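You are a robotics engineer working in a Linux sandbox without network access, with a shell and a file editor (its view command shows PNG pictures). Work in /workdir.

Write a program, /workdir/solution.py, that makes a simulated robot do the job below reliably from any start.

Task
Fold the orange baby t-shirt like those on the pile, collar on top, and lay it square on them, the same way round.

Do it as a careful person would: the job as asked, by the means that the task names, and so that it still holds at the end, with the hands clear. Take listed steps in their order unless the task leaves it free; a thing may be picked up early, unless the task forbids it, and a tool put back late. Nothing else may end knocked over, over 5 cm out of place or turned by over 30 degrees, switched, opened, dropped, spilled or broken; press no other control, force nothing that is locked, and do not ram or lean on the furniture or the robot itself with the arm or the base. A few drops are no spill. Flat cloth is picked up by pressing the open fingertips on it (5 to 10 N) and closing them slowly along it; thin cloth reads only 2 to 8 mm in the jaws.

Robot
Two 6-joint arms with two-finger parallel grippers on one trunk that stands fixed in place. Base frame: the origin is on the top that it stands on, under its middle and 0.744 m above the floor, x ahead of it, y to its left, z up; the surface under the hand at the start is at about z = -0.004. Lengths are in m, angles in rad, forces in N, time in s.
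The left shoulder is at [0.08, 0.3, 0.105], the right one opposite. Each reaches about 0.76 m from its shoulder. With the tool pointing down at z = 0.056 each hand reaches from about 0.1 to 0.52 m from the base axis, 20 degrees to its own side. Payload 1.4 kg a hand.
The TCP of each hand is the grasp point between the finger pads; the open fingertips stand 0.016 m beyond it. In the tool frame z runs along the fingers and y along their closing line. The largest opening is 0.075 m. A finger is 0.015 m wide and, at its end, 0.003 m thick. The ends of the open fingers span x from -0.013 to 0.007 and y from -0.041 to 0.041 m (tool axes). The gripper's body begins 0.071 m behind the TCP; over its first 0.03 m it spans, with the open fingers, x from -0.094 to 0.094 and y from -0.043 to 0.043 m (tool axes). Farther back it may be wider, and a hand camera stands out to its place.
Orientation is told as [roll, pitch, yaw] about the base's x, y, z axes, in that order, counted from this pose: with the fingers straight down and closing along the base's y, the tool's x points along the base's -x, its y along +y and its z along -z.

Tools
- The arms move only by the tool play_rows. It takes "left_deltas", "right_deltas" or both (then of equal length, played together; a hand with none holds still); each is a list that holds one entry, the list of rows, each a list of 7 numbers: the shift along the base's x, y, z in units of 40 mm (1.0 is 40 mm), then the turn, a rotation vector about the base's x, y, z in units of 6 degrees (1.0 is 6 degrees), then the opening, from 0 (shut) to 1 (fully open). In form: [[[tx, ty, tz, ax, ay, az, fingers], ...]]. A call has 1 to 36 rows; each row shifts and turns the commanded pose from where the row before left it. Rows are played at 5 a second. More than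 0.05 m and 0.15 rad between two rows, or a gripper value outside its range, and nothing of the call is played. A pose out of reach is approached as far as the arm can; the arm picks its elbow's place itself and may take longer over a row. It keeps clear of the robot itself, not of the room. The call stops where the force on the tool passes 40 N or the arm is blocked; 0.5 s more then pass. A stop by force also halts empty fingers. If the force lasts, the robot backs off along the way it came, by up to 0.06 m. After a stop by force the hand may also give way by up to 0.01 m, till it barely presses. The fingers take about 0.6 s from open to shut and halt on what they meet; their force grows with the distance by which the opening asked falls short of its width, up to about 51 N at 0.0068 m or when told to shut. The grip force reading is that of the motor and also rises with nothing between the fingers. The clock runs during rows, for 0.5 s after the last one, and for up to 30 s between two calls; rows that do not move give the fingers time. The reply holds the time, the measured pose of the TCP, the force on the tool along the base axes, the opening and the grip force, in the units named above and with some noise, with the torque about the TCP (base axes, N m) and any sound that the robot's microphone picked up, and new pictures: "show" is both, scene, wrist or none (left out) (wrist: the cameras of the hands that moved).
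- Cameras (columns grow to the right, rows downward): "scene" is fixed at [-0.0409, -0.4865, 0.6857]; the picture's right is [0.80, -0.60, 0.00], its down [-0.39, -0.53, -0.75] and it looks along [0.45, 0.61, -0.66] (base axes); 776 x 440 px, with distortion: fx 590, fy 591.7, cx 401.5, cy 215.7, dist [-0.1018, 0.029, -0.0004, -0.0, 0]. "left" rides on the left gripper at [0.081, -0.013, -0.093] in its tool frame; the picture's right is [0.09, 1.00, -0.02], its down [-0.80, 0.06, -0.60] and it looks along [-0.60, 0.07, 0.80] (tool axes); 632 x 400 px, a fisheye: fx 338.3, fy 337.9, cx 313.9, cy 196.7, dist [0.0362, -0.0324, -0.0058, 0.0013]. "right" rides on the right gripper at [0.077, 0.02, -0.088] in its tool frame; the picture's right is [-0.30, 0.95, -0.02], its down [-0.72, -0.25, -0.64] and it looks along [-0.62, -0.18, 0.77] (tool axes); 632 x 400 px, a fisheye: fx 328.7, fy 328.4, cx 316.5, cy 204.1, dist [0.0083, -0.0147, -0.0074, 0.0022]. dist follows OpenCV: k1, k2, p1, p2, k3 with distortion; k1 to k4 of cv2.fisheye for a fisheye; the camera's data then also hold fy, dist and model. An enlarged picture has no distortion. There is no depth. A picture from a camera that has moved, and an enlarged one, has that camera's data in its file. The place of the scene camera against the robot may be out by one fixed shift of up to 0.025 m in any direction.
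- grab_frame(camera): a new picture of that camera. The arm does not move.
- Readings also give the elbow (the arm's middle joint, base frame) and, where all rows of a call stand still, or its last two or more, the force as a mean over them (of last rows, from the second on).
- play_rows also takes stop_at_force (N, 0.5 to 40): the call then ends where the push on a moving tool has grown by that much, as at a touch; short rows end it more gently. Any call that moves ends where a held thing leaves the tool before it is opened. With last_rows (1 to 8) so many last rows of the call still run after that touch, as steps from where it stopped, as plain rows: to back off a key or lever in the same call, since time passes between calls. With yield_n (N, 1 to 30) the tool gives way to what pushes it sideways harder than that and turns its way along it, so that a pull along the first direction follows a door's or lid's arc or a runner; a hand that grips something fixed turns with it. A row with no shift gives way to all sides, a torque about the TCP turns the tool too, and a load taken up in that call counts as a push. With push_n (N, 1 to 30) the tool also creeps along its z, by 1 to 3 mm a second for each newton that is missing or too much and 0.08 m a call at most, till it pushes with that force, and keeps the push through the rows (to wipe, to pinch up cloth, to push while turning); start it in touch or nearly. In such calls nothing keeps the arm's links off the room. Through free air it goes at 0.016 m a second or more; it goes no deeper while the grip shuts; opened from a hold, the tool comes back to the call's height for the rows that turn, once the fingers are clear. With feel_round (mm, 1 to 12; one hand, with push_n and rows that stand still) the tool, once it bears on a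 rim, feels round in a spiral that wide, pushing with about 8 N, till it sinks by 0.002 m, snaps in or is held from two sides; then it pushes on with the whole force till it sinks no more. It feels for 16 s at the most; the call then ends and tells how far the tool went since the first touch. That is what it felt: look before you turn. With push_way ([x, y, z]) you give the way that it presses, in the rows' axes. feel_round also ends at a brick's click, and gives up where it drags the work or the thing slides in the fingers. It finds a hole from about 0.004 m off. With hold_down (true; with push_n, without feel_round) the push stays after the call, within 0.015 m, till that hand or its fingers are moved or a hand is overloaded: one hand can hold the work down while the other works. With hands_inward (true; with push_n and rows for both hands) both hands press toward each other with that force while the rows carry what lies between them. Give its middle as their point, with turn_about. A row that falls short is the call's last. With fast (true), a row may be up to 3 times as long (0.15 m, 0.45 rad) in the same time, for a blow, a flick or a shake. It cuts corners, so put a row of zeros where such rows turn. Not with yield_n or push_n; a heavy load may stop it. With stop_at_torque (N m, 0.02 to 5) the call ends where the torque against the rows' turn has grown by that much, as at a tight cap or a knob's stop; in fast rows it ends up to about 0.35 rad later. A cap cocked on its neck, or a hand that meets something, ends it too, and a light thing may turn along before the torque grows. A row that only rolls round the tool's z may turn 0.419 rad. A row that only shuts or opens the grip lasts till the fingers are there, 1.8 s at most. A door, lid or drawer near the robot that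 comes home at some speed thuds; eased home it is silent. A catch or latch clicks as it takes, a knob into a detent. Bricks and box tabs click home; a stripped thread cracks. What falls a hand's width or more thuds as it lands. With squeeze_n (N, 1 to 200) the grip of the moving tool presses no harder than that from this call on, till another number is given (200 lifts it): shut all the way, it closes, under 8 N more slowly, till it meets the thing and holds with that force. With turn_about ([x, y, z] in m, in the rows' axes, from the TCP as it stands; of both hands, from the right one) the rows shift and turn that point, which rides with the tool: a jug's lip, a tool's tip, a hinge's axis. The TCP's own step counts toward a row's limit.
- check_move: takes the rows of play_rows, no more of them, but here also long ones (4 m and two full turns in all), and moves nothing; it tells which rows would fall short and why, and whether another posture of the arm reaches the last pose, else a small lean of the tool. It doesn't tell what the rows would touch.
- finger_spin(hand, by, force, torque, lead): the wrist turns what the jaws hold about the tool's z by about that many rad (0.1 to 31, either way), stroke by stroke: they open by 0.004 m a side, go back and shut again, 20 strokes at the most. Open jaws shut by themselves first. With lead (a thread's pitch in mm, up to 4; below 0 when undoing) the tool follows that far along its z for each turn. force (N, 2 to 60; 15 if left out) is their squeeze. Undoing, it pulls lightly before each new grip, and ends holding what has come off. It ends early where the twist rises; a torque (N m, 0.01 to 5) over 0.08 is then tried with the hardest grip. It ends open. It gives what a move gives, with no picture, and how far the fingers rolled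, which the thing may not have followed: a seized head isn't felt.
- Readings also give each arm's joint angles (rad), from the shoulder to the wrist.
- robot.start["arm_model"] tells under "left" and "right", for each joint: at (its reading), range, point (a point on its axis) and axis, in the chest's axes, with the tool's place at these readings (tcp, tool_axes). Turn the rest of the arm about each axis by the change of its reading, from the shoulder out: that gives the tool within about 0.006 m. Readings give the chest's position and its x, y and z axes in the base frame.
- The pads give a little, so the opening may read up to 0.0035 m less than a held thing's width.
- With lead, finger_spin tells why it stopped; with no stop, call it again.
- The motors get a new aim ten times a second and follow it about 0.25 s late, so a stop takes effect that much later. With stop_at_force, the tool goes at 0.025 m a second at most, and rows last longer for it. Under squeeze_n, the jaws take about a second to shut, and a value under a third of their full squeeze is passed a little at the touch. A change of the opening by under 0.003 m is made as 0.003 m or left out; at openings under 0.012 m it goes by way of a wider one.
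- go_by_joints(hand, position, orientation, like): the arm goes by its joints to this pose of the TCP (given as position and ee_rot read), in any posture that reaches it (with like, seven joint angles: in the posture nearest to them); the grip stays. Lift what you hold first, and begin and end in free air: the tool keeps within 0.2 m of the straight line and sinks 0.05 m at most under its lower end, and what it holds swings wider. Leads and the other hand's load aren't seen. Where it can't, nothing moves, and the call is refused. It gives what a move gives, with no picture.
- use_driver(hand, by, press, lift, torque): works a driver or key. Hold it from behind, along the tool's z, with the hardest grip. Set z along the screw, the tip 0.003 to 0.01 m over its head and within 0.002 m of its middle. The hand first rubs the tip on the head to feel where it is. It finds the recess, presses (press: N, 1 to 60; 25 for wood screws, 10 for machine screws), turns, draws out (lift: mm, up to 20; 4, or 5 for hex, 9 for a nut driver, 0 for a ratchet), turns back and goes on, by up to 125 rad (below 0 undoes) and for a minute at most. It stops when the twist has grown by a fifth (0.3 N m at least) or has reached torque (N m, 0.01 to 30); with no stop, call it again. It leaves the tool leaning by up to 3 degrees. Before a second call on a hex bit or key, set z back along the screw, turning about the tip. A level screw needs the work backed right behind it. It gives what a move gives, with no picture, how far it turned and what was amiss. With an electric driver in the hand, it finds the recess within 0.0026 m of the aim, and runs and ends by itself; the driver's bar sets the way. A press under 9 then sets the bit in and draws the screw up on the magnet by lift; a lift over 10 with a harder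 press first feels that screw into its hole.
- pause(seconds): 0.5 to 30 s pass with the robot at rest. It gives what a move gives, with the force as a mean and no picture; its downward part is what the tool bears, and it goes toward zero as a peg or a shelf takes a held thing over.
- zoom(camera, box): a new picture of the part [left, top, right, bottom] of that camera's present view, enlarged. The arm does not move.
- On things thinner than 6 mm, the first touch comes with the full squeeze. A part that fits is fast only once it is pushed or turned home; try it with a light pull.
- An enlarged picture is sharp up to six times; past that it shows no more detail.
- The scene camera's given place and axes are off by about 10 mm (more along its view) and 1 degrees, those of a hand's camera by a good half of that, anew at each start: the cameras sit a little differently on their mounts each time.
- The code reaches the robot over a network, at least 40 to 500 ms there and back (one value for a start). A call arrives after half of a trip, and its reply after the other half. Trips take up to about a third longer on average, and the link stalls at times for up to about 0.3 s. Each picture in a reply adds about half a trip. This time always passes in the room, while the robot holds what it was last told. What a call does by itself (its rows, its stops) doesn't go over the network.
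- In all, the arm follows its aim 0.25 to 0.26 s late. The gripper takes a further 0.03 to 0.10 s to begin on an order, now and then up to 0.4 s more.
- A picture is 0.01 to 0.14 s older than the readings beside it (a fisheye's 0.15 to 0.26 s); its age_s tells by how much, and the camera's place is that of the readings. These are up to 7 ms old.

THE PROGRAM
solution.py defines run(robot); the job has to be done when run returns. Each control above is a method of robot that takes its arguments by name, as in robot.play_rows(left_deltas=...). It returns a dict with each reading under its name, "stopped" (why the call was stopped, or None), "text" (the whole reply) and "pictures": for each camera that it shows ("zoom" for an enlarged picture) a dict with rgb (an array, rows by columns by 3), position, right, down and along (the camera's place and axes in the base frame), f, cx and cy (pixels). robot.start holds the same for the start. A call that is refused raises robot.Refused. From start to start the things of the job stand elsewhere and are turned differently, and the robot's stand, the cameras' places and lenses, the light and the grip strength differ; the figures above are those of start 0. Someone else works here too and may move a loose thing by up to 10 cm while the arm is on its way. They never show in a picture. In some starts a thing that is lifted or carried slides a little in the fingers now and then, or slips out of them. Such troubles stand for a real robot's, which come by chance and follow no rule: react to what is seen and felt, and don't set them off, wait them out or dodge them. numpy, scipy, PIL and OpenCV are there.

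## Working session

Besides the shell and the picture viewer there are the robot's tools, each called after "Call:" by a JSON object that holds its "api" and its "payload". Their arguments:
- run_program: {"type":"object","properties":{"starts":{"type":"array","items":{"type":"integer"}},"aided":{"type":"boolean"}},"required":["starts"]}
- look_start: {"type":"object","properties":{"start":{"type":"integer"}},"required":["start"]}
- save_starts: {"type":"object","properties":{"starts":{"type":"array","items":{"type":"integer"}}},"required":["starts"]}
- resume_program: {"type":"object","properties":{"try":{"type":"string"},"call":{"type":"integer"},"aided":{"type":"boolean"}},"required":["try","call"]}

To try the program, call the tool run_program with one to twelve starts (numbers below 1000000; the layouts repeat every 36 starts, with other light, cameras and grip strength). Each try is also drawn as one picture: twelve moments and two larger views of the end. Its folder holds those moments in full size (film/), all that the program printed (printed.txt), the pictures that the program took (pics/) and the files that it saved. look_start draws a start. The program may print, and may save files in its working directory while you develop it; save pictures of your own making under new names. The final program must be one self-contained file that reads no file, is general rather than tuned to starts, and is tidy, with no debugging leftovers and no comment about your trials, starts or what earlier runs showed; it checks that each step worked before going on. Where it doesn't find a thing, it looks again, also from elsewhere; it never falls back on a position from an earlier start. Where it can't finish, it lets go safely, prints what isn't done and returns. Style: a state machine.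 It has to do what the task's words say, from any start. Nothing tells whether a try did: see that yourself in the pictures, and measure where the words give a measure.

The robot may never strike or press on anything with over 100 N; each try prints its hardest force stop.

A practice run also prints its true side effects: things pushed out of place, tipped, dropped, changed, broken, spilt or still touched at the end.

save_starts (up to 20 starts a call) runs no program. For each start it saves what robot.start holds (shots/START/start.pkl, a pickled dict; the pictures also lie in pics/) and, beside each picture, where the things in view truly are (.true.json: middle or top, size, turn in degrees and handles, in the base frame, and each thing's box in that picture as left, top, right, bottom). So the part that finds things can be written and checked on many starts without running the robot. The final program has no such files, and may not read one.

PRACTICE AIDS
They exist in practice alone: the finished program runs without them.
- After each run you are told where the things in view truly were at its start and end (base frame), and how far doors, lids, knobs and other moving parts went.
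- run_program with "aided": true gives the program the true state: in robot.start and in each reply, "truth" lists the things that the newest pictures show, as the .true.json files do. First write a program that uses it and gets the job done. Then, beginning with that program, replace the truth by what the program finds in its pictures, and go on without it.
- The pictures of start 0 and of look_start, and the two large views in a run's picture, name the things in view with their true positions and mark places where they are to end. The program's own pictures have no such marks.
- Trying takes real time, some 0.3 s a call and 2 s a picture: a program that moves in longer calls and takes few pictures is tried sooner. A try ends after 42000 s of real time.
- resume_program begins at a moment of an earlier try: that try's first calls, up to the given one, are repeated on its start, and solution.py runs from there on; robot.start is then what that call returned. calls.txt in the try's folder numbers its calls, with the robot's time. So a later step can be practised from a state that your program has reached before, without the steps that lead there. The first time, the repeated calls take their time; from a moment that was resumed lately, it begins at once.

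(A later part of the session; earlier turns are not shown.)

Call:
{"api": "run_program", "payload": {"starts": [0,4,5,6,10,30,32,13,35,23,18,14], "aided": true}}

```text
start 0: the program ran to its end; ended at 11 s after 7 calls; force stops 0; side effects: baby tee is still touched; picture: runs/007_start0/film.png
truly, at the start (base frame, m): orange baby t-shirt middle [0.314, -0.034, -0.002], its own corners (two of the hem, then the upper outer ends) [[0.501, -0.161, -0.002], [0.489, 0.108, 0.0], [0.217, 0.171, -0.001], [0.235, -0.247, -0.001]], the middle of its top edge [0.153, -0.041, -0.002], 100% lying open; folded blue baby t-shirt middle [0.328, 0.35, 0.046], turned 108.0 degrees; folded yellow baby t-shirt middle [0.325, 0.339, 0.026], turned 109.0 degrees; folded green baby t-shirt middle [0.328, 0.347, 0.006], turned 107.0 degrees
truly, at the end (base frame, m): orange baby t-shirt middle [0.322, -0.032, 0.008], its own corners (two of the hem, then the upper outer ends) [[0.488, -0.099, 0.024], [0.466, 0.058, 0.061], [0.235, 0.172, -0.003], [0.254, -0.243, -0.002]], the middle of its top edge [0.167, -0.039, -0.002], 92% lying open; folded yellow baby t-shirt middle [0.325, 0.339, 0.026], turned 109.0 degrees; folded blue baby t-shirt middle [0.328, 0.35, 0.046], turned 108.0 degrees; folded green baby t-shirt middle [0.328, 0.347, 0.006], turned 107.0 degrees
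variant 0 (0, 0.55, 7, 6)
   ?? unreachable right 6 [ 0.481 -0.107  0.125] 0.045 [0.42 1.   0.29 1.54 1.63 0.37]
   ?? unreachable left 5 [0.463 0.087 0.126] 0.05 [0.47 0.98 0.34 1.54 1.64 0.5 ]
touch t=4.5 real=5 stop=None
   r p=[ 0.4842 -0.1056  0.0161] e=[-1.7 -4.1  6.9] er=[-0.6  1.3 -0.6] F=[-0.8, -1.1, -0.1] w=0.041 gf=0.0
   l p=[0.4785 0.0512 0.0164] e=[0.6 3.3 7.2] er=[0.3 0.5 1. ] F=[-0.5, 1.5, 1.7] w=0.0413 gf=0.1
shut t=8.1 real=44 stop=None
   r p=[ 0.4968 -0.0984  0.0119] e=[10.9  3.1  2.7] er=[ 0.6 -1.9 -0.8] F=[-0.8, 1.3, 9.6] w=0.0029 gf=51.2
   l p=[0.485  0.0463 0.0143] e=[ 7.1 -1.6  5.1] er=[-0.7 -1.   1. ] F=[1.5, 0.0, 9.7] w=0.0029 gf=51.1
{'right': array([ 0.503 , -0.0981, -0.0031]), 'left': array([ 0.491 ,  0.0465, -0.0008])}
time_s: 8.1
left_position: [0.485, 0.0463, 0.0143]
left_ee_rot: [-0.014, -0.192, 0.063]
left_ft_force: [1.5, 0.0, 9.7]
left_moment: [0.02, 0.02, -0.02]
left_grip_width: 0.0029
left_grasp_force: 51.1
left_joint angles: [0.522, 0.976, 0.0, 0.812, 1.187, 1.665, 0.576]
left_elbow: [0.2671, 0.1811, 0.253]
right_position: [0.4968, -0.0984, 0.0119]
right_ee_rot: [0.01, -0.208, 0.026]
right_ft_force: [-0.8, 1.3, 9.6]
right_moment: [0.01, 0.02, 0.01]
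right_grip_width: 0.0029
right_grasp_force: 51.2
right_joint angles: [0.422, 0.873, 0.0, 1.011, 1.061, 1.641, 0.387]
right_elbow: [0.2629, -0.209, 0.2749]
left joints allow a turn about the tool's z of: [0.349, -1.396]
right joints allow a turn about the tool's z of: [1.571, -0.175]
chest position: [-0.0001, -0.0001, 0.1049]
chest axes: [[1.0, 0.0, 0.0003], [0.0, 1.0, 0.0], [-0.0003, 0.0, 1.0]]
lift t=9.7 real=63 stop=None
   l p=[0.4578 0.0445 0.0741] e=[  9.9  -3.4 -35.1] er=[0.1 0.8 1.1] F=[0.0, -1.1, -0.6] w=0.0029 gf=51.2
   r p=[ 0.465  -0.0991  0.0688] e=[  9.1   2.4 -40.4] er=[-0.4  1.  -0.8] F=[0.1, 1.1, -0.1] w=0.0026 gf=50.8
{'name': 'orange baby t-shirt', 'centre': [0.322, -0.032, 0.008], 'corners': [[0.151, 0.007, -0.002], [0.264, -0.249, -0.002], [0.488, -0.099, 0.024], [0.244, 0.18, -0.002]], 'top_z': 0.071, 'own_corners': [[0.488, -0.099, 0.024], [0.466, 0.058, 0.061], [0.235, 0.172, -0.003], [0.254, -0.243, -0.002]], 'lies_open': 0.92, 'neck': [0.167, -0.039, -0.002]}

start 4: the program ran to its end; ended at 12 s after 7 calls; force stops 0; side effects: baby tee is still touched; picture: runs/007_start4/film.png
truly, at the start (base frame, m): orange baby t-shirt middle [0.348, -0.004, -0.006], its own corners (two of the hem, then the upper outer ends) [[0.526, -0.144, -0.006], [0.534, 0.125, -0.004], [0.266, 0.207, -0.005], [0.254, -0.211, -0.005]], the middle of its top edge [0.187, 0.001, -0.006], 100% lying open; folded blue baby t-shirt middle [0.397, 0.419, 0.042], turned 105.0 degrees; folded yellow baby t-shirt middle [0.394, 0.409, 0.022], turned 106.0 degrees; folded green baby t-shirt middle [0.398, 0.416, 0.002], turned 104.0 degrees
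truly, at the end (base frame, m): orange baby t-shirt middle [0.363, -0.005, -0.002], its own corners (two of the hem, then the upper outer ends) [[0.514, -0.101, 0.002], [0.532, 0.064, 0.004], [0.304, 0.208, -0.007], [0.269, -0.205, -0.007]], the middle of its top edge [0.21, 0.008, -0.006], 92% lying open; folded yellow baby t-shirt middle [0.394, 0.409, 0.022], turned 106.0 degrees; folded blue baby t-shirt middle [0.397, 0.419, 0.042], turned 105.0 degrees; folded green baby t-shirt middle [0.398, 0.416, 0.002], turned 104.0 degrees
variant 4 (0, 0.55, 12, 6)
   ?? unreachable right 5 [ 0.493 -0.118  0.124] 0.007 [0.39 0.93 0.46 1.54 1.66 0.41]
   ?? unreachable left 5 [0.497 0.102 0.124] 0.023 [0.42 1.05 0.21 1.54 1.65 0.38]
touch t=5.0 real=19 stop=None
   r p=[ 0.5202 -0.0837  0.0146] e=[-8.4 -4.9  9.9] er=[-0.8  1.5 -0.5] F=[-4.9, -4.1, -0.1] w=0.0412 gf=0.0
   l p=[0.517  0.071  0.0118] e=[-2.5  6.2  7.1] er=[0.7 1.2 0.7] F=[-5.7, 2.4, 2.5] w=0.0413 gf=0.3
shut t=9.7 real=70 stop=None
   r p=[ 0.5283 -0.0799  0.0109] e=[-0.3 -1.1  6.2] er=[ 0.6  0.2 -0.5] F=[-4.6, -0.3, 11.7] w=0.0034 gf=44.6
   l p=[0.5384 0.0636 0.0073] e=[18.9 -1.2  2.6] er=[-1.1 -3.1  0.9] F=[-7.6, 4.1, 13.0] w=0.0027 gf=46.9
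{'right': array([ 0.5353, -0.08  , -0.0038]), 'left': array([ 0.5462,  0.0632, -0.007 ])}
time_s: 9.7
left_position: [0.5384, 0.0636, 0.0073]
left_ee_rot: [-0.019, -0.317, -0.009]
left_ft_force: [-7.6, 4.1, 13.0]
left_moment: [0.04, 0.01, 0.05]
left_grip_width: 0.0027
left_grasp_force: 46.9
left_joint angles: [0.463, 1.056, 0.0, 0.696, 1.094, 1.691, 0.433]
left_elbow: [0.2838, 0.1891, 0.235]
right_position: [0.5283, -0.0799, 0.0109]
right_ee_rot: [0.01, -0.258, -0.042]
right_ft_force: [-4.6, -0.3, 11.7]
right_moment: [0.03, 0.11, -0.02]
right_grip_width: 0.0034
right_grasp_force: 44.6
right_joint angles: [0.436, 1.04, 0.0, 0.707, 1.161, 1.681, 0.464]
right_elbow: [0.284, -0.1949, 0.2391]
left joints allow a turn about the tool's z of: [0.349, -1.571]
right joints allow a turn about the tool's z of: [1.571, -0.175]
chest position: [-0.0, 0.0, 0.1049]
chest axes: [[1.0, 0.0, 0.0004], [0.0, 1.0, 0.0], [-0.0004, 0.0, 1.0]]
lift t=11.2 real=92 stop=None
   l p=[0.5022 0.0654 0.0316] e=[ 12.7   0.6 -73.1] er=[1.  2.1 0.5] F=[0.0, 0.0, -1.4] w=0.0027 gf=46.8
   r p=[ 0.5008 -0.0803  0.0413] e=[  2.2  -1.5 -63.4] er=[-0.9  3.9 -0.3] F=[-0.2, 1.9, -0.8] w=0.0033 gf=43.4
{'name': 'orange baby t-shirt', 'centre': [0.363, -0.005, -0.002], 'corners': [[0.2, 0.056, -0.006], [0.278, -0.213, -0.006], [0.514, -0.101, 0.002], [0.314, 0.215, -0.006]], 'top_z': 0.041, 'own_corners': [[0.514, -0.101, 0.002], [0.532, 0.064, 0.004], [0.304, 0.208, -0.007], [0.269, -0.205, -0.007]], 'lies_open': 0.92, 'neck': [0.21, 0.008, -0.006]}

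start 5: the program ran to its end; ended at 13 s after 7 calls; force stops 0; side effects: baby tee is still touched; picture: runs/007_start5/film.png
truly, at the start (base frame, m): orange baby t-shirt middle [0.323, 0.02, -0.003], its own corners (two of the hem, then the upper outer ends) [[0.506, -0.113, -0.003], [0.503, 0.156, -0.001], [0.233, 0.229, -0.002], [0.237, -0.189, -0.002]], the middle of its top edge [0.162, 0.019, -0.003], 100% lying open; folded blue baby t-shirt middle [0.248, 0.405, 0.045], turned 122.0 degrees; folded yellow baby t-shirt middle [0.248, 0.399, 0.025], turned 123.0 degrees; folded green baby t-shirt middle [0.25, 0.406, 0.005], turned 120.0 degrees
truly, at the end (base frame, m): orange baby t-shirt middle [0.332, 0.024, 0.007], its own corners (two of the hem, then the upper outer ends) [[0.49, -0.058, 0.018], [0.479, 0.117, 0.036], [0.248, 0.229, -0.003], [0.26, -0.187, -0.002]], the middle of its top edge [0.177, 0.019, -0.003], 92% lying open; folded yellow baby t-shirt middle [0.248, 0.399, 0.025], turned 123.0 degrees; folded blue baby t-shirt middle [0.248, 0.405, 0.045], turned 122.0 degrees; folded green baby t-shirt middle [0.25, 0.406, 0.005], turned 120.0 degrees
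variant 5 (0, 0.8, 7, 8)
   ?? unreachable right 6 [ 0.487 -0.058  0.125] 0.007 [0.52 1.09 0.14 1.54 1.7  0.49]
   ?? unreachable left 5 [0.473 0.128 0.123] 0.005 [0.38 0.85 0.6  1.54 1.62 0.38]
touch t=5.1 real=13 stop=None
   r p=[ 0.4887 -0.0568  0.0152] e=[-1.5 -4.1  7.5] er=[-0.5  0.6 -0. ] F=[-1.7, -1.3, 1.4] w=0.059 gf=0.1
   l p=[0.4841 0.103  0.0158] e=[-13.1   9.    7.6] er=[1.  3.4 0.5] F=[-5.7, 3.1, 2.7] w=0.059 gf=0.1
shut t=10.7 real=82 stop=None
   r p=[ 0.5028 -0.0502  0.0135] e=[12.6  2.5  5.8] er=[ 1.3 -2.5 -0.2] F=[-3.1, -1.2, 8.0] w=0.0029 gf=53.5
   l p=[0.49   0.0941 0.0142] e=[-7.2  0.1  6. ] er=[-0.4  1.9  0.4] F=[-1.9, 0.4, 8.7] w=0.0035 gf=53.9
{'right': array([ 0.5105, -0.0499, -0.0009]), 'left': array([ 0.4952,  0.0941, -0.0012])}
time_s: 10.7
left_position: [0.49, 0.0941, 0.0142]
left_ee_rot: [-0.007, -0.141, 0.016]
left_ft_force: [-1.9, 0.4, 8.7]
left_moment: [-0.06, 0.1, 0.01]
left_grip_width: 0.0035
left_grasp_force: 53.9
left_joint angles: [0.426, 0.937, 0.0, 0.885, 1.189, 1.625, 0.438]
left_elbow: [0.2719, 0.2039, 0.2611]
right_position: [0.5028, -0.0502, 0.0135]
right_ee_rot: [0.023, -0.305, -0.003]
right_ft_force: [-3.1, -1.2, 8.0]
right_moment: [-0.03, 0.04, -0.01]
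right_grip_width: 0.0029
right_grasp_force: 53.5
right_joint angles: [0.515, 0.904, 0.0, 0.953, 1.007, 1.7, 0.497]
right_elbow: [0.258, -0.1881, 0.2681]
left joints allow a turn about the tool's z of: [0.349, -1.571]
right joints allow a turn about the tool's z of: [1.571, -0.524]
chest position: [0.0001, -0.0001, 0.1049]
chest axes: [[1.0, 0.0, 0.0003], [0.0, 1.0, 0.0], [-0.0003, 0.0, 1.0]]
lift t=12.2 real=109 stop=None
   l p=[0.4623 0.096  0.0734] e=[ -4.9   2.  -34.8] er=[0.7 4.4 0.6] F=[0.8, -0.5, -0.6] w=0.0035 gf=54.0
   r p=[ 0.4708 -0.0507  0.0607] e=[ 10.6   2.  -47. ] er=[-0.5  1.2 -0.1] F=[0.3, 1.4, -0.7] w=0.0027 gf=53.8
{'name': 'orange baby t-shirt', 'centre': [0.332, 0.024, 0.007], 'corners': [[0.165, -0.028, -0.003], [0.27, -0.194, -0.002], [0.479, 0.117, 0.036], [0.257, 0.236, -0.003]], 'top_z': 0.065, 'own_corners': [[0.49, -0.058, 0.018], [0.479, 0.117, 0.036], [0.248, 0.229, -0.003], [0.26, -0.187, -0.002]], 'lies_open': 0.92, 'neck': [0.177, 0.019, -0.003]}

start 6: the program ran to its end; ended at 18 s after 7 calls; force stops 0; side effects: baby tee is still touched; picture: runs/007_start6/film.png
truly, at the start (base frame, m): orange baby t-shirt middle [0.347, 0.028, -0.004], its own corners (two of the hem, then the upper outer ends) [[0.513, -0.125, -0.004], [0.542, 0.142, -0.002], [0.282, 0.245, -0.003], [0.237, -0.17, -0.003]], the middle of its top edge [0.187, 0.045, -0.005], 100% lying open; folded blue baby t-shirt middle [0.393, 0.396, 0.044], turned 78.0 degrees; folded yellow baby t-shirt middle [0.389, 0.401, 0.024], turned 79.0 degrees; folded green baby t-shirt middle [0.396, 0.406, 0.004], turned 76.0 degrees
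truly, at the end (base frame, m): orange baby t-shirt middle [0.363, 0.024, 0.006], its own corners (two of the hem, then the upper outer ends) [[0.502, -0.067, 0.05], [0.514, 0.078, 0.029], [0.314, 0.239, -0.005], [0.261, -0.172, -0.005]], the middle of its top edge [0.21, 0.043, -0.005], 87% lying open; folded yellow baby t-shirt middle [0.389, 0.401, 0.024], turned 79.0 degrees; folded blue baby t-shirt middle [0.393, 0.396, 0.044], turned 78.0 degrees; folded green baby t-shirt middle [0.396, 0.406, 0.004], turned 76.0 degrees
variant 6 (0, 1, 7, 10)
   ?? unreachable right 5 [ 0.485 -0.1    0.124] 0.013 [0.43 0.94 0.44 1.54 1.68 0.51]
   ?? unreachable left 5 [0.5   0.118 0.123] 0.027 [0.39 1.01 0.29 1.54 1.63 0.29]
touch t=4.6 real=7 stop=None
   r p=[ 0.5048 -0.0675  0.0155] e=[-8.  -7.5  8.8] er=[-1.   2.4 -1.1] F=[-5.8, -4.1, 0.0] w=0.0751 gf=0.1
   l p=[0.5274 0.0856 0.0146] e=[-3.9  4.3  7.9] er=[0.4 0.9 0.6] F=[-4.3, 1.7, 0.4] w=0.0751 gf=0.1
shut t=15.6 real=141 stop=None
   r p=[ 0.5193 -0.0535  0.014 ] e=[6.5 6.5 7.3] er=[ 1.9 -0.9 -1.4] F=[0.3, 1.9, 7.4] w=0.0041 gf=60.3
   l p=[0.5393 0.0706 0.0121] e=[  8.  -10.7   5.4] er=[-2.2 -1.8  0.3] F=[-0.9, -1.9, 8.0] w=0.0044 gf=46.2
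{'right': array([ 0.5265, -0.0539, -0.0006]), 'left': array([ 0.5468,  0.0693, -0.0023])}
time_s: 15.6
left_position: [0.5393, 0.0706, 0.0121]
left_ee_rot: [-0.036, -0.297, -0.091]
left_ft_force: [-0.9, -1.9, 8.0]
left_moment: [0.0, 0.06, -0.05]
left_grip_width: 0.0044
left_grasp_force: 46.2
left_joint angles: [0.44, 1.059, 0.0, 0.668, 1.121, 1.635, 0.333]
left_elbow: [0.2861, 0.193, 0.2338]
right_position: [0.5193, -0.0535, 0.014]
right_ee_rot: [0.037, -0.274, -0.141]
right_ft_force: [0.3, 1.9, 7.4]
right_moment: [0.04, 0.02, 0.04]
right_grip_width: 0.0041
right_grasp_force: 60.3
right_joint angles: [0.487, 1.025, 0.0, 0.724, 1.148, 1.702, 0.606]
right_elbow: [0.2767, -0.1849, 0.2418]
left joints allow a turn about the tool's z of: [0.175, -1.745]
right joints allow a turn about the tool's z of: [1.396, -0.349]
chest position: [-0.0, 0.0001, 0.105]
chest axes: [[1.0, 0.0, 0.0003], [0.0, 1.0, 0.0], [-0.0003, 0.0, 1.0]]
   ?? unreachable left 3 [0.501 0.081 0.107] 0.003 [0.46 1.04 0.31 1.54 1.66 0.34]
lift t=17.3 real=162 stop=None
   l p=[0.5026 0.0717 0.0595] e=[  1.3  -9.6 -47.2] er=[-0.5  2.6  0.1] F=[0.0, -2.9, 0.4] w=0.0044 gf=45.7
   r p=[ 0.4862 -0.0521  0.0766] e=[  3.4   7.9 -30.1] er=[ 0.6  2.1 -1.3] F=[0.9, 2.9, -2.3] w=0.0041 gf=60.2
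{'name': 'orange baby t-shirt', 'centre': [0.363, 0.024, 0.006], 'corners': [[0.202, 0.091, -0.004], [0.27, -0.18, -0.004], [0.502, -0.067, 0.05], [0.324, 0.245, -0.004]], 'top_z': 0.077, 'own_corners': [[0.502, -0.067, 0.05], [0.514, 0.078, 0.029], [0.314, 0.239, -0.005], [0.261, -0.172, -0.005]], 'lies_open': 0.87, 'neck': [0.21, 0.043, -0.005]}

start 10: the program ran to its end; ended at 15 s after 7 calls; force stops 0; side effects: baby tee is still touched; picture: runs/007_start10/film.png
truly, at the start (base frame, m): orange baby t-shirt middle [0.322, 0.086, -0.008], its own corners (two of the hem, then the upper outer ends) [[0.503, -0.05, -0.008], [0.505, 0.219, -0.006], [0.236, 0.295, -0.007], [0.233, -0.123, -0.007]], the middle of its top edge [0.161, 0.087, -0.008], 100% lying open; folded blue baby t-shirt middle [0.473, 0.412, 0.04], turned 48.0 degrees; folded yellow baby t-shirt middle [0.469, 0.411, 0.02], turned 50.0 degrees; folded green baby t-shirt middle [0.477, 0.41, 0.0], turned 47.0 degrees
truly, at the end (base frame, m): orange baby t-shirt middle [0.339, 0.085, -0.002], its own corners (two of the hem, then the upper outer ends) [[0.503, -0.003, 0.001], [0.484, 0.17, 0.002], [0.246, 0.289, -0.008], [0.274, -0.127, -0.009]], the middle of its top edge [0.184, 0.076, -0.008], 94% lying open; folded yellow baby t-shirt middle [0.469, 0.411, 0.02], turned 50.0 degrees; folded blue baby t-shirt middle [0.473, 0.412, 0.04], turned 48.0 degrees; folded green baby t-shirt middle [0.477, 0.41, 0.0], turned 47.0 degrees
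variant 10 (0, 0.4, 10, 6)
   ?? unreachable right 6 [ 0.473 -0.032  0.124] 0.017 [0.58 1.03 0.27 1.54 1.74 0.57]
touch t=4.4 real=8 stop=None
   r p=[0.4928 0.0091 0.0113] e=[-0.9 -7.8  9.3] er=[-0.1 -0.2 -0.7] F=[-5.1, -3.6, 0.5] w=0.0296 gf=0.0
   l p=[0.4886 0.1637 0.0086] e=[-4.5  1.4  5.4] er=[0.6 1.4 0.4] F=[-3.4, 0.1, 2.9] w=0.0299 gf=0.1
shut t=13.4 real=107 stop=None
   r p=[0.512  0.0191 0.0087] e=[18.3  2.2  6.7] er=[ 1.9 -3.4 -1.1] F=[-2.2, -0.3, 13.4] w=0.0029 gf=50.4
   l p=[0.4972 0.1619 0.0068] e=[ 4.1 -0.4  3.6] er=[-0.1 -0.4  0.5] F=[-3.1, 0.3, 12.5] w=0.0029 gf=49.9
{'right': array([ 0.5211,  0.0193, -0.0048]), 'left': array([ 0.503 ,  0.1619, -0.0084])}
time_s: 13.4
left_position: [0.4972, 0.1619, 0.0068]
left_ee_rot: [-0.002, -0.182, 0.001]
left_ft_force: [-3.1, 0.3, 12.5]
left_moment: [0.05, 0.07, -0.04]
left_grip_width: 0.0029
left_grasp_force: 49.9
left_joint angles: [0.297, 0.798, 0.0, 1.168, 1.002, 1.621, 0.293]
left_elbow: [0.2601, 0.2391, 0.29]
right_position: [0.512, 0.0191, 0.0087]
right_ee_rot: [0.038, -0.407, -0.04]
right_ft_force: [-2.2, -0.3, 13.4]
right_moment: [-0.09, 0.07, 0.04]
right_grip_width: 0.0029
right_grasp_force: 50.4
right_joint angles: [0.635, 1.079, 0.0, 0.66, 1.056, 1.789, 0.628]
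right_elbow: [0.2629, -0.1501, 0.23]
left joints allow a turn about the tool's z of: [0.524, -1.745]
right joints allow a turn about the tool's z of: [1.396, -0.873]
chest position: [-0.0, -0.0, 0.1049]
chest axes: [[1.0, 0.0, 0.0004], [0.0, 1.0, 0.0001], [-0.0004, -0.0001, 1.0]]
   ?? unreachable right 3 [0.464 0.017 0.102] 0.002 [0.68 1.09 0.24 1.53 1.79 0.66]
lift t=14.8 real=126 stop=None
   l p=[0.4718 0.1586 0.0549] e=[  8.7  -3.7 -48.3] er=[0.2 1.3 0.2] F=[-0.3, -0.1, -0.6] w=0.0029 gf=50.3
   r p=[0.4756 0.0157 0.038 ] e=[ 11.9  -1.2 -64. ] er=[-1.   1.2 -0.6] F=[0.1, 0.8, -0.6] w=0.0029 gf=50.2
{'name': 'orange baby t-shirt', 'centre': [0.339, 0.085, -0.002], 'corners': [[0.167, 0.121, -0.008], [0.284, -0.133, -0.008], [0.504, -0.003, 0.002], [0.255, 0.297, -0.007]], 'top_z': 0.049, 'own_corners': [[0.504, -0.003, 0.002], [0.486, 0.171, 0.003], [0.246, 0.289, -0.008], [0.274, -0.127, -0.009]], 'lies_open': 0.94, 'neck': [0.184, 0.076, -0.008]}

start 30: the program ran to its end; ended at 25 s after 7 calls; force stops 0; side effects: baby tee is still touched; picture: runs/007_start30/film.png
truly, at the start (base frame, m): orange baby t-shirt middle [0.291, 0.085, -0.006], its own corners (two of the hem, then the upper outer ends) [[0.474, -0.048, -0.006], [0.472, 0.221, -0.004], [0.201, 0.293, -0.005], [0.205, -0.125, -0.005]], the middle of its top edge [0.13, 0.084, -0.007], 100% lying open; folded blue baby t-shirt middle [0.303, 0.522, 0.042], turned 116.0 degrees; folded yellow baby t-shirt middle [0.303, 0.516, 0.022], turned 117.0 degrees; folded green baby t-shirt middle [0.305, 0.523, 0.002], turned 115.0 degrees
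truly, at the end (base frame, m): orange baby t-shirt middle [0.302, 0.084, 0.003], its own corners (two of the hem, then the upper outer ends) [[0.461, 0.004, 0.005], [0.443, 0.171, 0.06], [0.213, 0.288, -0.007], [0.236, -0.126, -0.007]], the middle of its top edge [0.148, 0.077, -0.007], 92% lying open; folded yellow baby t-shirt middle [0.303, 0.516, 0.022], turned 117.0 degrees; folded blue baby t-shirt middle [0.303, 0.522, 0.042], turned 116.0 degrees; folded green baby t-shirt middle [0.305, 0.523, 0.002], turned 115.0 degrees
variant 30 (0, 0.55, 7, 14)
   ?? unreachable right 6 [ 0.447 -0.031  0.124] 0.021 [0.6  0.96 0.39 1.54 1.7  0.58]
touch t=4.7 real=5 stop=None
   r p=[0.4566 0.0065 0.012 ] e=[-3.  -6.5  7.3] er=[-1.1  0.9 -1.1] F=[-3.2, -2.9, 0.3] w=0.041 gf=0.1
   l p=[0.4596 0.1644 0.014 ] e=[4.5 1.5 8.8] er=[-0.1 -0.7  0.5] F=[0.4, 0.8, 0.2] w=0.0413 gf=0.0
shut t=21.9 real=177 stop=None
   r p=[0.4738 0.0179 0.0089] e=[14.2  4.9  4.2] er=[ 1.7 -2.5 -1.2] F=[-2.6, -1.4, 8.0] w=0.0037 gf=8.0
   l p=[0.4693 0.1601 0.0096] e=[14.2 -2.8  4.4] er=[-0.6 -2.9  0.6] F=[-1.2, -0.3, 8.6] w=0.0031 gf=51.6
{'right': array([ 0.4815,  0.0182, -0.0054]), 'left': array([ 0.4758,  0.16  , -0.0053])}
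time_s: 21.9
left_position: [0.4693, 0.1601, 0.0096]
left_ee_rot: [-0.012, -0.225, 0.021]
left_ft_force: [-1.2, -0.3, 8.6]
left_moment: [0.03, 0.03, -0.04]
left_grip_width: 0.0031
left_grasp_force: 51.6
left_joint angles: [0.321, 0.637, 0.0, 1.428, 0.86, 1.634, 0.333]
left_elbow: [0.2279, 0.244, 0.3172]
right_position: [0.4738, 0.0179, 0.0089]
right_ee_rot: [0.031, -0.306, -0.023]
right_ft_force: [-2.6, -1.4, 8.0]
right_moment: [-0.01, 0.01, 0.02]
right_grip_width: 0.0037
right_grasp_force: 8.0
right_joint angles: [0.656, 0.995, 0.0, 0.803, 1.086, 1.737, 0.653]
right_elbow: [0.2508, -0.153, 0.2491]
left joints allow a turn about the tool's z of: [0.349, -1.745]
right joints allow a turn about the tool's z of: [1.396, -0.524]
chest position: [0.0, 0.0001, 0.105]
chest axes: [[1.0, 0.0, 0.0003], [0.0, 1.0, 0.0], [-0.0003, 0.0, 1.0]]
lift t=23.5 real=187 stop=None
   l p=[0.4367 0.1588 0.0727] e=[ 11.6  -4.1 -32.5] er=[-0.2 -0.4  0.4] F=[-0.1, -1.2, -0.5] w=0.0031 gf=50.9
   r p=[0.4407 0.0155 0.0543] e=[ 11.1   2.5 -50.4] er=[-0.7  1.1 -1.1] F=[-0.2, 0.9, -0.5] w=0.0037 gf=8.3
{'name': 'orange baby t-shirt', 'centre': [0.302, 0.084, 0.003], 'corners': [[0.132, 0.123, -0.006], [0.246, -0.133, -0.006], [0.461, 0.004, 0.005], [0.222, 0.296, -0.006]], 'top_z': 0.07, 'own_corners': [[0.461, 0.004, 0.005], [0.443, 0.171, 0.06], [0.213, 0.288, -0.007], [0.236, -0.126, -0.007]], 'lies_open': 0.92, 'neck': [0.148, 0.077, -0.007]}

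start 32: the program ran to its end; ended at 12 s after 7 calls; force stops 0; side effects: baby tee is still touched; picture: runs/007_start32/film.png
truly, at the start (base frame, m): orange baby t-shirt middle [0.296, 0.015, -0.006], its own corners (two of the hem, then the upper outer ends) [[0.462, -0.139, -0.006], [0.491, 0.128, -0.003], [0.232, 0.232, -0.005], [0.185, -0.183, -0.005]], the middle of its top edge [0.136, 0.033, -0.006], 100% lying open; folded blue baby t-shirt middle [0.339, 0.296, 0.042], turned 82.0 degrees
truly, at the end (base frame, m): orange baby t-shirt middle [0.308, 0.018, 0.002], its own corners (two of the hem, then the upper outer ends) [[0.452, -0.094, 0.006], [0.464, 0.071, 0.012], [0.254, 0.227, -0.004], [0.204, -0.175, -0.006]], the middle of its top edge [0.155, 0.041, -0.006], 90% lying open; folded yellow baby t-shirt middle [0.335, 0.301, 0.022], turned 83.0 degrees; folded blue baby t-shirt middle [0.339, 0.296, 0.042], turned 82.0 degrees; folded green baby t-shirt middle [0.342, 0.306, 0.002], turned 80.0 degrees
variant 32 (0, 0.8, 12, 8)
   ?? unreachable left 5 [0.467 0.075 0.125] 0.047 [0.49 1.01 0.27 1.54 1.64 0.37]
touch t=4.4 real=3 stop=None
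   r p=[ 0.4554 -0.0805  0.0113] e=[ 0.1 -1.5  6.1] er=[-0.8  1.1 -0.6] F=[0.7, -0.3, 1.3] w=0.0601 gf=0.5
   l p=[0.4691 0.0771 0.012 ] e=[-3.5  9.2  6.8] er=[1.2 1.4 0.8] F=[-3.1, 1.5, 0.9] w=0.0601 gf=0.0
shut t=9.5 real=69 stop=None
   r p=[ 0.4648 -0.0776  0.0091] e=[9.5 1.4 3.9] er=[ 0.3 -1.  -1.1] F=[-1.7, -0.3, 12.0] w=0.0031 gf=50.1
   l p=[0.4835 0.0685 0.009 ] e=[10.9  0.6  3.8] er=[-0.6 -1.9  0.9] F=[-2.6, 1.6, 14.6] w=0.0035 gf=56.7
{'right': array([ 0.4708, -0.0783, -0.006 ]), 'left': array([ 0.4897,  0.0678, -0.006 ])}
time_s: 9.5
left_position: [0.4835, 0.0685, 0.009]
left_ee_rot: [-0.007, -0.209, -0.096]
left_ft_force: [-2.6, 1.6, 14.6]
left_moment: [0.02, 0.03, 0.01]
left_grip_width: 0.0035
left_grasp_force: 56.7
left_joint angles: [0.49, 0.881, 0.0, 1.007, 1.056, 1.644, 0.387]
left_elbow: [0.2571, 0.194, 0.2729]
right_position: [0.4648, -0.0776, 0.0091]
right_ee_rot: [0.007, -0.192, -0.133]
right_ft_force: [-1.7, -0.3, 12.0]
right_moment: [-0.03, 0.07, 0.0]
right_grip_width: 0.0031
right_grasp_force: 50.1
right_joint angles: [0.485, 0.798, 0.0, 1.155, 1.028, 1.676, 0.609]
right_elbow: [0.245, -0.2021, 0.289]
left joints allow a turn about the tool's z of: [0.175, -1.571]
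right joints allow a turn about the tool's z of: [1.396, -0.349]
chest position: [-0.0, -0.0, 0.105]
chest axes: [[1.0, 0.0, 0.0004], [0.0, 1.0, 0.0], [-0.0004, 0.0, 1.0]]
lift t=11.0 real=92 stop=None
   l p=[0.4495 0.0676 0.0511] e=[  6.9  -0.3 -54.1] er=[1.  1.5 0.6] F=[-1.1, -0.9, -0.3] w=0.0035 gf=57.2
   r p=[ 0.434  -0.0797  0.0548] e=[  8.7  -0.7 -50.4] er=[-0.9  1.6 -1.1] F=[-0.6, 1.5, -1.3] w=0.0031 gf=49.3
{'name': 'orange baby t-shirt', 'centre': [0.308, 0.018, 0.002], 'corners': [[0.136, -0.004, -0.006], [0.213, -0.184, -0.006], [0.464, 0.075, 0.021], [0.262, 0.233, -0.005]], 'top_z': 0.055, 'own_corners': [[0.452, -0.094, 0.006], [0.464, 0.071, 0.012], [0.254, 0.227, -0.004], [0.204, -0.175, -0.006]], 'lies_open': 0.9, 'neck': [0.155, 0.041, -0.006]}

start 13: the program ran to its end; ended at 21 s after 7 calls; force stops 0; side effects: baby tee is still touched; picture: runs/007_start13/film.png
truly, at the start (base frame, m): orange baby t-shirt middle [0.252, 0.06, -0.006], its own corners (two of the hem, then the upper outer ends) [[0.438, -0.069, -0.007], [0.43, 0.2, -0.004], [0.158, 0.266, -0.006], [0.171, -0.152, -0.006]], the middle of its top edge [0.092, 0.055, -0.007], 100% lying open; folded blue baby t-shirt middle [0.355, 0.361, 0.041], turned 111.0 degrees; folded yellow baby t-shirt middle [0.353, 0.354, 0.021], turned 112.0 degrees; folded green baby t-shirt middle [0.356, 0.36, 0.001], turned 109.0 degrees
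truly, at the end (base frame, m): orange baby t-shirt middle [0.282, 0.058, 0.004], its own corners (two of the hem, then the upper outer ends) [[0.424, -0.047, 0.043], [0.415, 0.166, 0.044], [0.173, 0.251, -0.007], [0.238, -0.16, -0.006]], the middle of its top edge [0.131, 0.034, -0.007], 89% lying open; folded yellow baby t-shirt middle [0.353, 0.354, 0.021], turned 112.0 degrees; folded blue baby t-shirt middle [0.355, 0.361, 0.041], turned 111.0 degrees; folded green baby t-shirt middle [0.356, 0.36, 0.001], turned 109.0 degrees
variant 13 (90, 0.55, 7, 6, 0.012)
touch t=5.9 real=13 stop=None
   r p=[ 0.4258 -0.0206  0.014 ] e=[-8.2 -6.9  9.3] er=[-0.9  0.4 -1. ] F=[-4.5, -2.8, 0.2] w=0.041 gf=0.1
   l p=[0.4268 0.1499 0.0132] e=[6.1 3.1 8.5] er=[ 0.2 -1.2  0.5] F=[0.5, 1.0, 1.0] w=0.041 gf=0.0
shut t=19.2 real=159 stop=None
   r p=[ 0.4384 -0.0089  0.0119] e=[4.4 4.8 7.2] er=[ 1.3 -2.3 -0.9] F=[-4.6, -2.9, 8.1] w=0.003 gf=53.3
   l p=[0.429  0.1433 0.0085] e=[ 8.3 -3.5  3.8] er=[-0.5 -1.9  0.1] F=[0.1, 0.3, 7.1] w=0.0024 gf=53.2
{'right': array([ 0.4389, -0.0015, -0.0026]), 'left': array([ 0.4297,  0.1361, -0.0061])}
time_s: 19.2
left_position: [0.429, 0.1433, 0.0085]
left_ee_rot: [0.035, -0.271, -1.547]
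left_ft_force: [0.1, 0.3, 7.1]
left_moment: [0.05, 0.02, -0.05]
left_grip_width: 0.0024
left_grasp_force: 53.2
left_joint angles: [0.403, 0.496, 0.0, 1.651, 0.845, 1.34, -1.121]
left_elbow: [0.1939, 0.2429, 0.3371]
right_position: [0.4384, -0.0089, 0.0119]
right_ee_rot: [-0.042, -0.283, 1.597]
right_ft_force: [-4.6, -2.9, 8.1]
right_moment: [-0.09, 0.01, -0.04]
right_grip_width: 0.003
right_grasp_force: 53.3
right_joint angles: [0.658, 0.775, 0.0, 1.185, 0.977, 1.37, -0.913]
right_elbow: [0.222, -0.1749, 0.2939]
left joints allow a turn about the tool's z of: [0.873, -3.316]
right joints allow a turn about the tool's z of: [3.142, -1.047]
chest position: [-0.0002, 0.0001, 0.105]
chest axes: [[1.0, 0.0, 0.0002], [0.0, 1.0, 0.0], [-0.0002, 0.0, 1.0]]
lift t=20.7 real=170 stop=None
   l p=[0.3981 0.1424 0.0758] e=[  7.4  -4.4 -28.9] er=[-0.  -0.3 -0.2] F=[-0.2, 0.7, -0.7] w=0.0024 gf=53.0
   r p=[ 0.4072 -0.0078  0.0659] e=[  3.2   5.9 -38.8] er=[-0.5 -0.   0.3] F=[0.6, -0.2, -0.2] w=0.003 gf=52.9
{'name': 'orange baby t-shirt', 'centre': [0.282, 0.058, 0.004], 'corners': [[0.125, -0.014, -0.006], [0.248, -0.166, -0.006], [0.415, 0.166, 0.044], [0.181, 0.26, -0.006]], 'top_z': 0.073, 'own_corners': [[0.424, -0.047, 0.043], [0.415, 0.166, 0.044], [0.173, 0.251, -0.007], [0.238, -0.16, -0.006]], 'lies_open': 0.89, 'neck': [0.131, 0.034, -0.007]}

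start 35: the program ran to its end; ended at 12 s after 7 calls; force stops 0; side effects: baby tee is still touched; picture: runs/007_start35/film.png
truly, at the start (base frame, m): orange baby t-shirt middle [0.265, 0.006, 0.001], its own corners (two of the hem, then the upper outer ends) [[0.433, -0.146, 0.001], [0.459, 0.122, 0.003], [0.198, 0.222, 0.002], [0.158, -0.194, 0.002]], the middle of its top edge [0.105, 0.021, 0.001], 100% lying open; folded blue baby t-shirt middle [0.301, 0.403, 0.049], turned 95.0 degrees; folded yellow baby t-shirt middle [0.296, 0.393, 0.029], turned 96.0 degrees; folded green baby t-shirt middle [0.301, 0.4, 0.009], turned 94.0 degrees
truly, at the end (base frame, m): orange baby t-shirt middle [0.278, 0.005, 0.012], its own corners (two of the hem, then the upper outer ends) [[0.413, -0.116, 0.076], [0.433, 0.086, 0.074], [0.218, 0.221, 0.001], [0.176, -0.194, 0.002]], the middle of its top edge [0.123, 0.021, 0.001], 94% lying open; folded yellow baby t-shirt middle [0.296, 0.393, 0.029], turned 96.0 degrees; folded blue baby t-shirt middle [0.301, 0.403, 0.049], turned 95.0 degrees; folded green baby t-shirt middle [0.301, 0.4, 0.009], turned 94.0 degrees
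variant 35 (90, 0.55, 7, 6, 0.025)
touch t=5.9 real=4 stop=None
   r p=[ 0.4182 -0.0938  0.0224] e=[ 2.1 -4.2 10.7] er=[-0.3 -0.6 -0.9] F=[0.5, -0.2, 0.1] w=0.041 gf=0.1
   l p=[0.4353 0.0753 0.025 ] e=[ 2.8  4.8 13.3] er=[ 0.4 -1.2  0.8] F=[0.0, -0.2, 2.0] w=0.041 gf=0.0
shut t=9.6 real=46 stop=None
   r p=[ 0.4186 -0.0894  0.0185] e=[2.5 0.2 6.8] er=[ 0.1 -1.1 -0.5] F=[-1.1, -0.8, 8.1] w=0.0023 gf=59.0
   l p=[0.4353 0.0704 0.0192] e=[ 2.8 -0.1  7.5] er=[-0.  -1.4  0.5] F=[0.7, 1.5, 7.6] w=0.0026 gf=59.7
{'right': array([ 0.4196, -0.0824,  0.0038]), 'left': array([0.4351, 0.0634, 0.0045])}
time_s: 9.6
left_position: [0.4353, 0.0704, 0.0192]
left_ee_rot: [0.026, -0.26, -1.665]
left_ft_force: [0.7, 1.5, 7.6]
left_moment: [0.04, 0.02, 0.01]
left_grip_width: 0.0026
left_grasp_force: 59.7
left_joint angles: [0.553, 0.644, 0.0, 1.372, 0.984, 1.351, -1.093]
left_elbow: [0.2121, 0.2059, 0.316]
right_position: [0.4186, -0.0894, 0.0185]
right_ee_rot: [-0.02, -0.265, 1.47]
right_ft_force: [-1.1, -0.8, 8.1]
right_moment: [-0.1, 0.09, -0.01]
right_grip_width: 0.0023
right_grasp_force: 59.0
right_joint angles: [0.534, 0.545, 0.0, 1.538, 0.887, 1.37, -0.916]
right_elbow: [0.1952, -0.2202, 0.331]
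left joints allow a turn about the tool's z of: [0.873, -3.316]
right joints allow a turn about the tool's z of: [3.142, -1.047]
chest position: [-0.0003, 0.0, 0.1052]
chest axes: [[1.0, 0.0, 0.0002], [0.0, 1.0, 0.0], [-0.0002, 0.0, 1.0]]
lift t=11.1 real=66 stop=None
   l p=[0.4076 0.0681 0.0831] e=[  5.1  -2.4 -28.6] er=[ 0.7 -0.1 -0.3] F=[0.1, 0.0, -1.2] w=0.0026 gf=59.0
   r p=[ 0.3913 -0.0871  0.087 ] e=[  5.2   2.5 -24.7] er=[-0.2 -0.2  0.2] F=[0.0, 0.0, -0.7] w=0.0023 gf=59.3
{'name': 'orange baby t-shirt', 'centre': [0.278, 0.005, 0.012], 'corners': [[0.105, -0.024, 0.001], [0.185, -0.203, 0.002], [0.433, 0.086, 0.074], [0.228, 0.228, 0.002]], 'top_z': 0.082, 'own_corners': [[0.413, -0.116, 0.076], [0.433, 0.086, 0.074], [0.218, 0.221, 0.001], [0.176, -0.194, 0.002]], 'lies_open': 0.94, 'neck': [0.123, 0.021, 0.001]}

start 23: the program ran to its end; ended at 17 s after 7 calls; force stops 0; side effects: baby tee is still touched; picture: runs/007_start23/film.png
truly, at the start (base frame, m): orange baby t-shirt middle [0.258, 0.063, 0.002], its own corners (two of the hem, then the upper outer ends) [[0.417, -0.098, 0.002], [0.458, 0.168, 0.004], [0.203, 0.282, 0.003], [0.139, -0.131, 0.003]], the middle of its top edge [0.099, 0.087, 0.001], 100% lying open; folded blue baby t-shirt middle [0.303, 0.398, 0.05], turned 86.0 degrees; folded yellow baby t-shirt middle [0.296, 0.392, 0.03], turned 87.0 degrees; folded green baby t-shirt middle [0.303, 0.399, 0.01], turned 85.0 degrees
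truly, at the end (base frame, m): orange baby t-shirt middle [0.281, 0.06, 0.009], its own corners (two of the hem, then the upper outer ends) [[0.407, -0.035, 0.047], [0.426, 0.12, 0.064], [0.225, 0.278, 0.002], [0.177, -0.136, 0.001]], the middle of its top edge [0.126, 0.079, 0.001], 99% lying open; folded yellow baby t-shirt middle [0.296, 0.392, 0.03], turned 87.0 degrees; folded blue baby t-shirt middle [0.303, 0.398, 0.05], turned 86.0 degrees; folded green baby t-shirt middle [0.303, 0.399, 0.01], turned 85.0 degrees
variant 23 (90, 0.8, 7, 8, 0.02)
touch t=6.3 real=4 stop=None
   r p=[ 0.4073 -0.0488  0.023 ] e=[ 4.6 -4.2 10.3] er=[ 0.  -0.8 -1.2] F=[0.7, -0.8, 1.4] w=0.0602 gf=0.1
   l p=[0.4326 0.1248 0.0245] e=[ 1.8  5.5 11.8] er=[ 0.2 -0.8  0.6] F=[0.4, 0.3, 0.8] w=0.0602 gf=0.0
shut t=15.4 real=102 stop=None
   r p=[ 0.4125 -0.0353  0.0147] e=[9.8 9.3 2. ] er=[ 2.1 -2.3 -0.4] F=[-1.4, -1.0, 6.8] w=0.0026 gf=50.2
   l p=[0.4343 0.1205 0.018 ] e=[3.5 1.2 5.3] er=[-0.1 -1.4  0.3] F=[-0.1, 0.9, 8.5] w=0.0022 gf=50.1
{'right': array([ 4.142e-01, -2.780e-02,  3.000e-04]), 'left': array([0.4336, 0.1135, 0.0033])}
time_s: 15.4
left_position: [0.4343, 0.1205, 0.018]
left_ee_rot: [0.026, -0.26, -1.724]
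left_ft_force: [-0.1, 0.9, 8.5]
left_moment: [0.03, 0.05, 0.0]
left_grip_width: 0.0022
left_grasp_force: 50.1
left_joint angles: [0.45, 0.559, 0.0, 1.515, 0.965, 1.33, -1.258]
left_elbow: [0.2039, 0.23, 0.329]
right_position: [0.4125, -0.0353, 0.0147]
right_ee_rot: [-0.035, -0.304, 1.422]
right_ft_force: [-1.4, -1.0, 6.8]
right_moment: [-0.04, 0.03, 0.0]
right_grip_width: 0.0026
right_grasp_force: 50.2
right_joint angles: [0.642, 0.602, 0.0, 1.466, 0.829, 1.386, -0.752]
right_elbow: [0.1958, -0.199, 0.3231]
left joints allow a turn about the tool's z of: [0.698, -3.491]
right joints allow a turn about the tool's z of: [2.967, -1.222]
chest position: [0.0, -0.0001, 0.1049]
chest axes: [[1.0, 0.0, 0.0002], [0.0, 1.0, 0.0], [-0.0002, 0.0, 1.0]]
lift t=16.9 real=122 stop=None
   l p=[0.4043 0.1217 0.0848] e=[  3.5   2.4 -27.9] er=[ 0.5 -0.1 -0.1] F=[-0.3, 1.6, -0.1] w=0.0022 gf=50.0
   r p=[ 0.3812 -0.0395  0.0768] e=[  8.5   5.1 -35.9] er=[ 0.1 -0.   0.6] F=[0.1, -1.1, -0.6] w=0.0026 gf=49.7
{'name': 'orange baby t-shirt', 'centre': [0.281, 0.06, 0.009], 'corners': [[0.118, 0.127, 0.002], [0.185, -0.144, 0.002], [0.45, -0.033, 0.01], [0.235, 0.284, 0.003]], 'top_z': 0.078, 'own_corners': [[0.407, -0.035, 0.047], [0.426, 0.12, 0.064], [0.225, 0.278, 0.002], [0.177, -0.136, 0.001]], 'lies_open': 0.99, 'neck': [0.126, 0.079, 0.001]}

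start 18: the program ran to its end; ended at 11 s after 7 calls; force stops 0; side effects: baby tee is still touched; picture: runs/007_start18/film.png
truly, at the start (base frame, m): orange baby t-shirt middle [0.266, 0.055, 0.0], its own corners (two of the hem, then the upper outer ends) [[0.425, -0.106, 0.0], [0.466, 0.16, 0.002], [0.211, 0.275, 0.001], [0.147, -0.138, 0.001]], the middle of its top edge [0.107, 0.08, 0.0], 100% lying open; folded blue baby t-shirt middle [0.204, 0.494, 0.048], turned 57.0 degrees; folded yellow baby t-shirt middle [0.201, 0.492, 0.028], turned 58.0 degrees; folded green baby t-shirt middle [0.209, 0.493, 0.008], turned 56.0 degrees
truly, at the end (base frame, m): orange baby t-shirt middle [0.281, 0.055, 0.004], its own corners (two of the hem, then the upper outer ends) [[0.427, -0.066, 0.033], [0.446, 0.14, 0.07], [0.23, 0.274, 0.0], [0.168, -0.139, 0.0]], the middle of its top edge [0.125, 0.079, 0.0], 100% lying open
variant 18 (90, 0.55, 12, 6, 0.005)
touch t=5.8 real=8 stop=None
   r p=[ 0.4334 -0.0565  0.0234] e=[ 4.1 -4.6 12.7] er=[-0.  -0.9 -0.4] F=[-0.3, 0.5, 1.2] w=0.0414 gf=0.2
   l p=[0.4588 0.1129 0.0228] e=[-0.3  6.6 12.1] er=[ 0.6 -0.8  0.7] F=[-1.6, -0.2, 0.8] w=0.0409 gf=0.1
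shut t=9.4 real=45 stop=None
   r p=[ 0.4361 -0.0455  0.0154] e=[6.8 6.4 4.7] er=[ 1.5 -1.9 -0.5] F=[-0.1, -2.2, 9.2] w=0.0015 gf=59.5
   l p=[0.4565 0.1096 0.0172] e=[-2.6  3.3  6.5] er=[ 0.8 -0.3  1. ] F=[-0.7, 1.7, 12.5] w=0.002 gf=38.2
{'right': array([ 0.4377, -0.0382,  0.001 ]), 'left': array([0.4556, 0.1028, 0.0024])}
time_s: 9.4
left_position: [0.4565, 0.1096, 0.0172]
left_ee_rot: [0.003, -0.248, -1.71]
left_ft_force: [-0.7, 1.7, 12.5]
left_moment: [0.04, 0.12, 0.0]
left_grip_width: 0.002
left_grasp_force: 38.2
left_joint angles: [0.452, 0.681, 0.0, 1.319, 1.061, 1.337, -1.248]
left_elbow: [0.227, 0.2189, 0.3098]
right_position: [0.4361, -0.0455, 0.0154]
right_ee_rot: [-0.029, -0.293, 1.414]
right_ft_force: [-0.1, -2.2, 9.2]
right_moment: [-0.03, 0.09, 0.03]
right_grip_width: 0.0015
right_grasp_force: 59.5
right_joint angles: [0.593, 0.667, 0.0, 1.354, 0.895, 1.379, -0.796]
right_elbow: [0.2121, -0.1971, 0.3121]
left joints allow a turn about the tool's z of: [0.698, -3.491]
right joints allow a turn about the tool's z of: [2.967, -1.222]
chest position: [-0.0001, -0.0001, 0.1052]
chest axes: [[1.0, 0.0, 0.0003], [0.0, 1.0, 0.0], [-0.0003, 0.0, 1.0]]
lift t=10.9 real=59 stop=None
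   l p=[0.4341 0.1039 0.0763] e=[  5.   -2.4 -34.4] er=[ 0.8 -0.1 -0.3] F=[0.5, 0.1, 0.1] w=0.002 gf=37.4
   r p=[ 0.4052 -0.045   0.0684] e=[  5.9   6.9 -42.3] er=[0.  0.1 0.4] F=[0.7, -0.5, -1.4] w=0.0015 gf=59.8
{'name': 'orange baby t-shirt', 'centre': [0.281, 0.055, 0.004], 'corners': [[0.118, 0.127, 0.0], [0.176, -0.147, 0.001], [0.439, -0.07, 0.017], [0.24, 0.28, 0.0]], 'top_z': 0.07, 'own_corners': [[0.427, -0.066, 0.033], [0.446, 0.14, 0.07], [0.23, 0.274, 0.0], [0.168, -0.139, 0.0]], 'lies_open': 1.0, 'neck': [0.125, 0.079, 0.0]}

start 14: the program ran to its end; ended at 17 s after 7 calls; force stops 0; side effects: baby tee is still touched; picture: runs/007_start14/film.png
truly, at the start (base frame, m): orange baby t-shirt middle [0.248, 0.08, -0.006], its own corners (two of the hem, then the upper outer ends) [[0.4, -0.088, -0.006], [0.453, 0.176, -0.004], [0.204, 0.302, -0.005], [0.121, -0.108, -0.005]], the middle of its top edge [0.09, 0.112, -0.006], 100% lying open; folded blue baby t-shirt middle [0.266, 0.434, 0.042], turned 81.0 degrees; folded yellow baby t-shirt middle [0.262, 0.432, 0.022], turned 82.0 degrees; folded green baby t-shirt middle [0.269, 0.439, 0.002], turned 80.0 degrees
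truly, at the end (base frame, m): orange baby t-shirt middle [0.259, 0.078, 0.002], its own corners (two of the hem, then the upper outer ends) [[0.396, -0.063, 0.045], [0.426, 0.15, 0.064], [0.213, 0.299, -0.005], [0.145, -0.113, -0.006]], the middle of its top edge [0.104, 0.105, -0.006], 95% lying open; folded yellow baby t-shirt middle [0.262, 0.432, 0.022], turned 82.0 degrees; folded blue baby t-shirt middle [0.266, 0.434, 0.042], turned 81.0 degrees; folded green baby t-shirt middle [0.269, 0.439, 0.002], turned 80.0 degrees
variant 14 (90, 0.4, 10, 6, 0.01)
touch t=6.1 real=5 stop=None
   r p=[ 0.4063 -0.0371  0.0175] e=[ 4.6 -4.3 12.8] er=[-0.2 -1.  -1. ] F=[0.6, 0.4, 1.2] w=0.0301 gf=0.0
   l p=[0.4385 0.1302 0.0164] e=[ 2.6  4.5 11.7] er=[ 0.2 -1.   0.8] F=[0.5, -0.3, 1.3] w=0.0301 gf=0.0
shut t=15.1 real=98 stop=None
   r p=[ 0.4091 -0.026   0.0116] e=[7.4 6.8 6.9] er=[ 1.4 -2.  -0.4] F=[-0.7, -1.7, 10.1] w=0.0022 gf=50.9
   l p=[0.4358 0.1271 0.0117] e=[-0.1  1.4  7. ] er=[ 0.6 -1.   0.7] F=[-0.6, 0.2, 10.4] w=0.0026 gf=50.7
{'right': array([ 0.411 , -0.0188, -0.0028]), 'left': array([ 0.4347,  0.1203, -0.0031])}
time_s: 15.1
left_position: [0.4358, 0.1271, 0.0117]
left_ee_rot: [0.015, -0.248, -1.761]
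left_ft_force: [-0.6, 0.2, 10.4]
left_moment: [0.07, 0.08, 0.01]
left_grip_width: 0.0026
left_grasp_force: 50.7
left_joint angles: [0.436, 0.574, 0.0, 1.515, 0.974, 1.333, -1.312]
left_elbow: [0.208, 0.2312, 0.3269]
right_position: [0.4091, -0.026, 0.0116]
right_ee_rot: [-0.03, -0.293, 1.372]
right_ft_force: [-0.7, -1.7, 10.1]
right_moment: [-0.1, 0.07, 0.0]
right_grip_width: 0.0022
right_grasp_force: 50.9
right_joint angles: [0.665, 0.623, 0.0, 1.445, 0.827, 1.405, -0.682]
right_elbow: [0.1969, -0.1931, 0.319]
left joints allow a turn about the tool's z of: [0.698, -3.491]
right joints allow a turn about the tool's z of: [2.793, -1.396]
chest position: [-0.0001, 0.0002, 0.1049]
chest axes: [[1.0, 0.0, 0.0003], [0.0, 1.0, 0.0], [-0.0003, 0.0, 1.0]]
lift t=16.6 real=118 stop=None
   l p=[0.4104 0.1246 0.0794] e=[  4.5  -1.1 -25.3] er=[ 0.6 -0.2 -0.4] F=[0.5, -0.9, -0.6] w=0.0022 gf=51.0
   r p=[ 0.3785 -0.025   0.0647] e=[  6.8   7.8 -40. ] er=[ 0.1 -0.   0.3] F=[0.2, -0.3, -0.3] w=0.0019 gf=51.1
{'name': 'orange baby t-shirt', 'centre': [0.259, 0.078, 0.002], 'corners': [[0.145, -0.113, -0.006], [0.396, -0.063, 0.045], [0.422, 0.159, 0.06], [0.213, 0.299, -0.005]], 'top_z': 0.073, 'own_corners': [[0.396, -0.063, 0.045], [0.426, 0.15, 0.064], [0.213, 0.299, -0.005], [0.145, -0.113, -0.006]], 'lies_open': 0.95, 'neck': [0.104, 0.105, -0.006]}
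```

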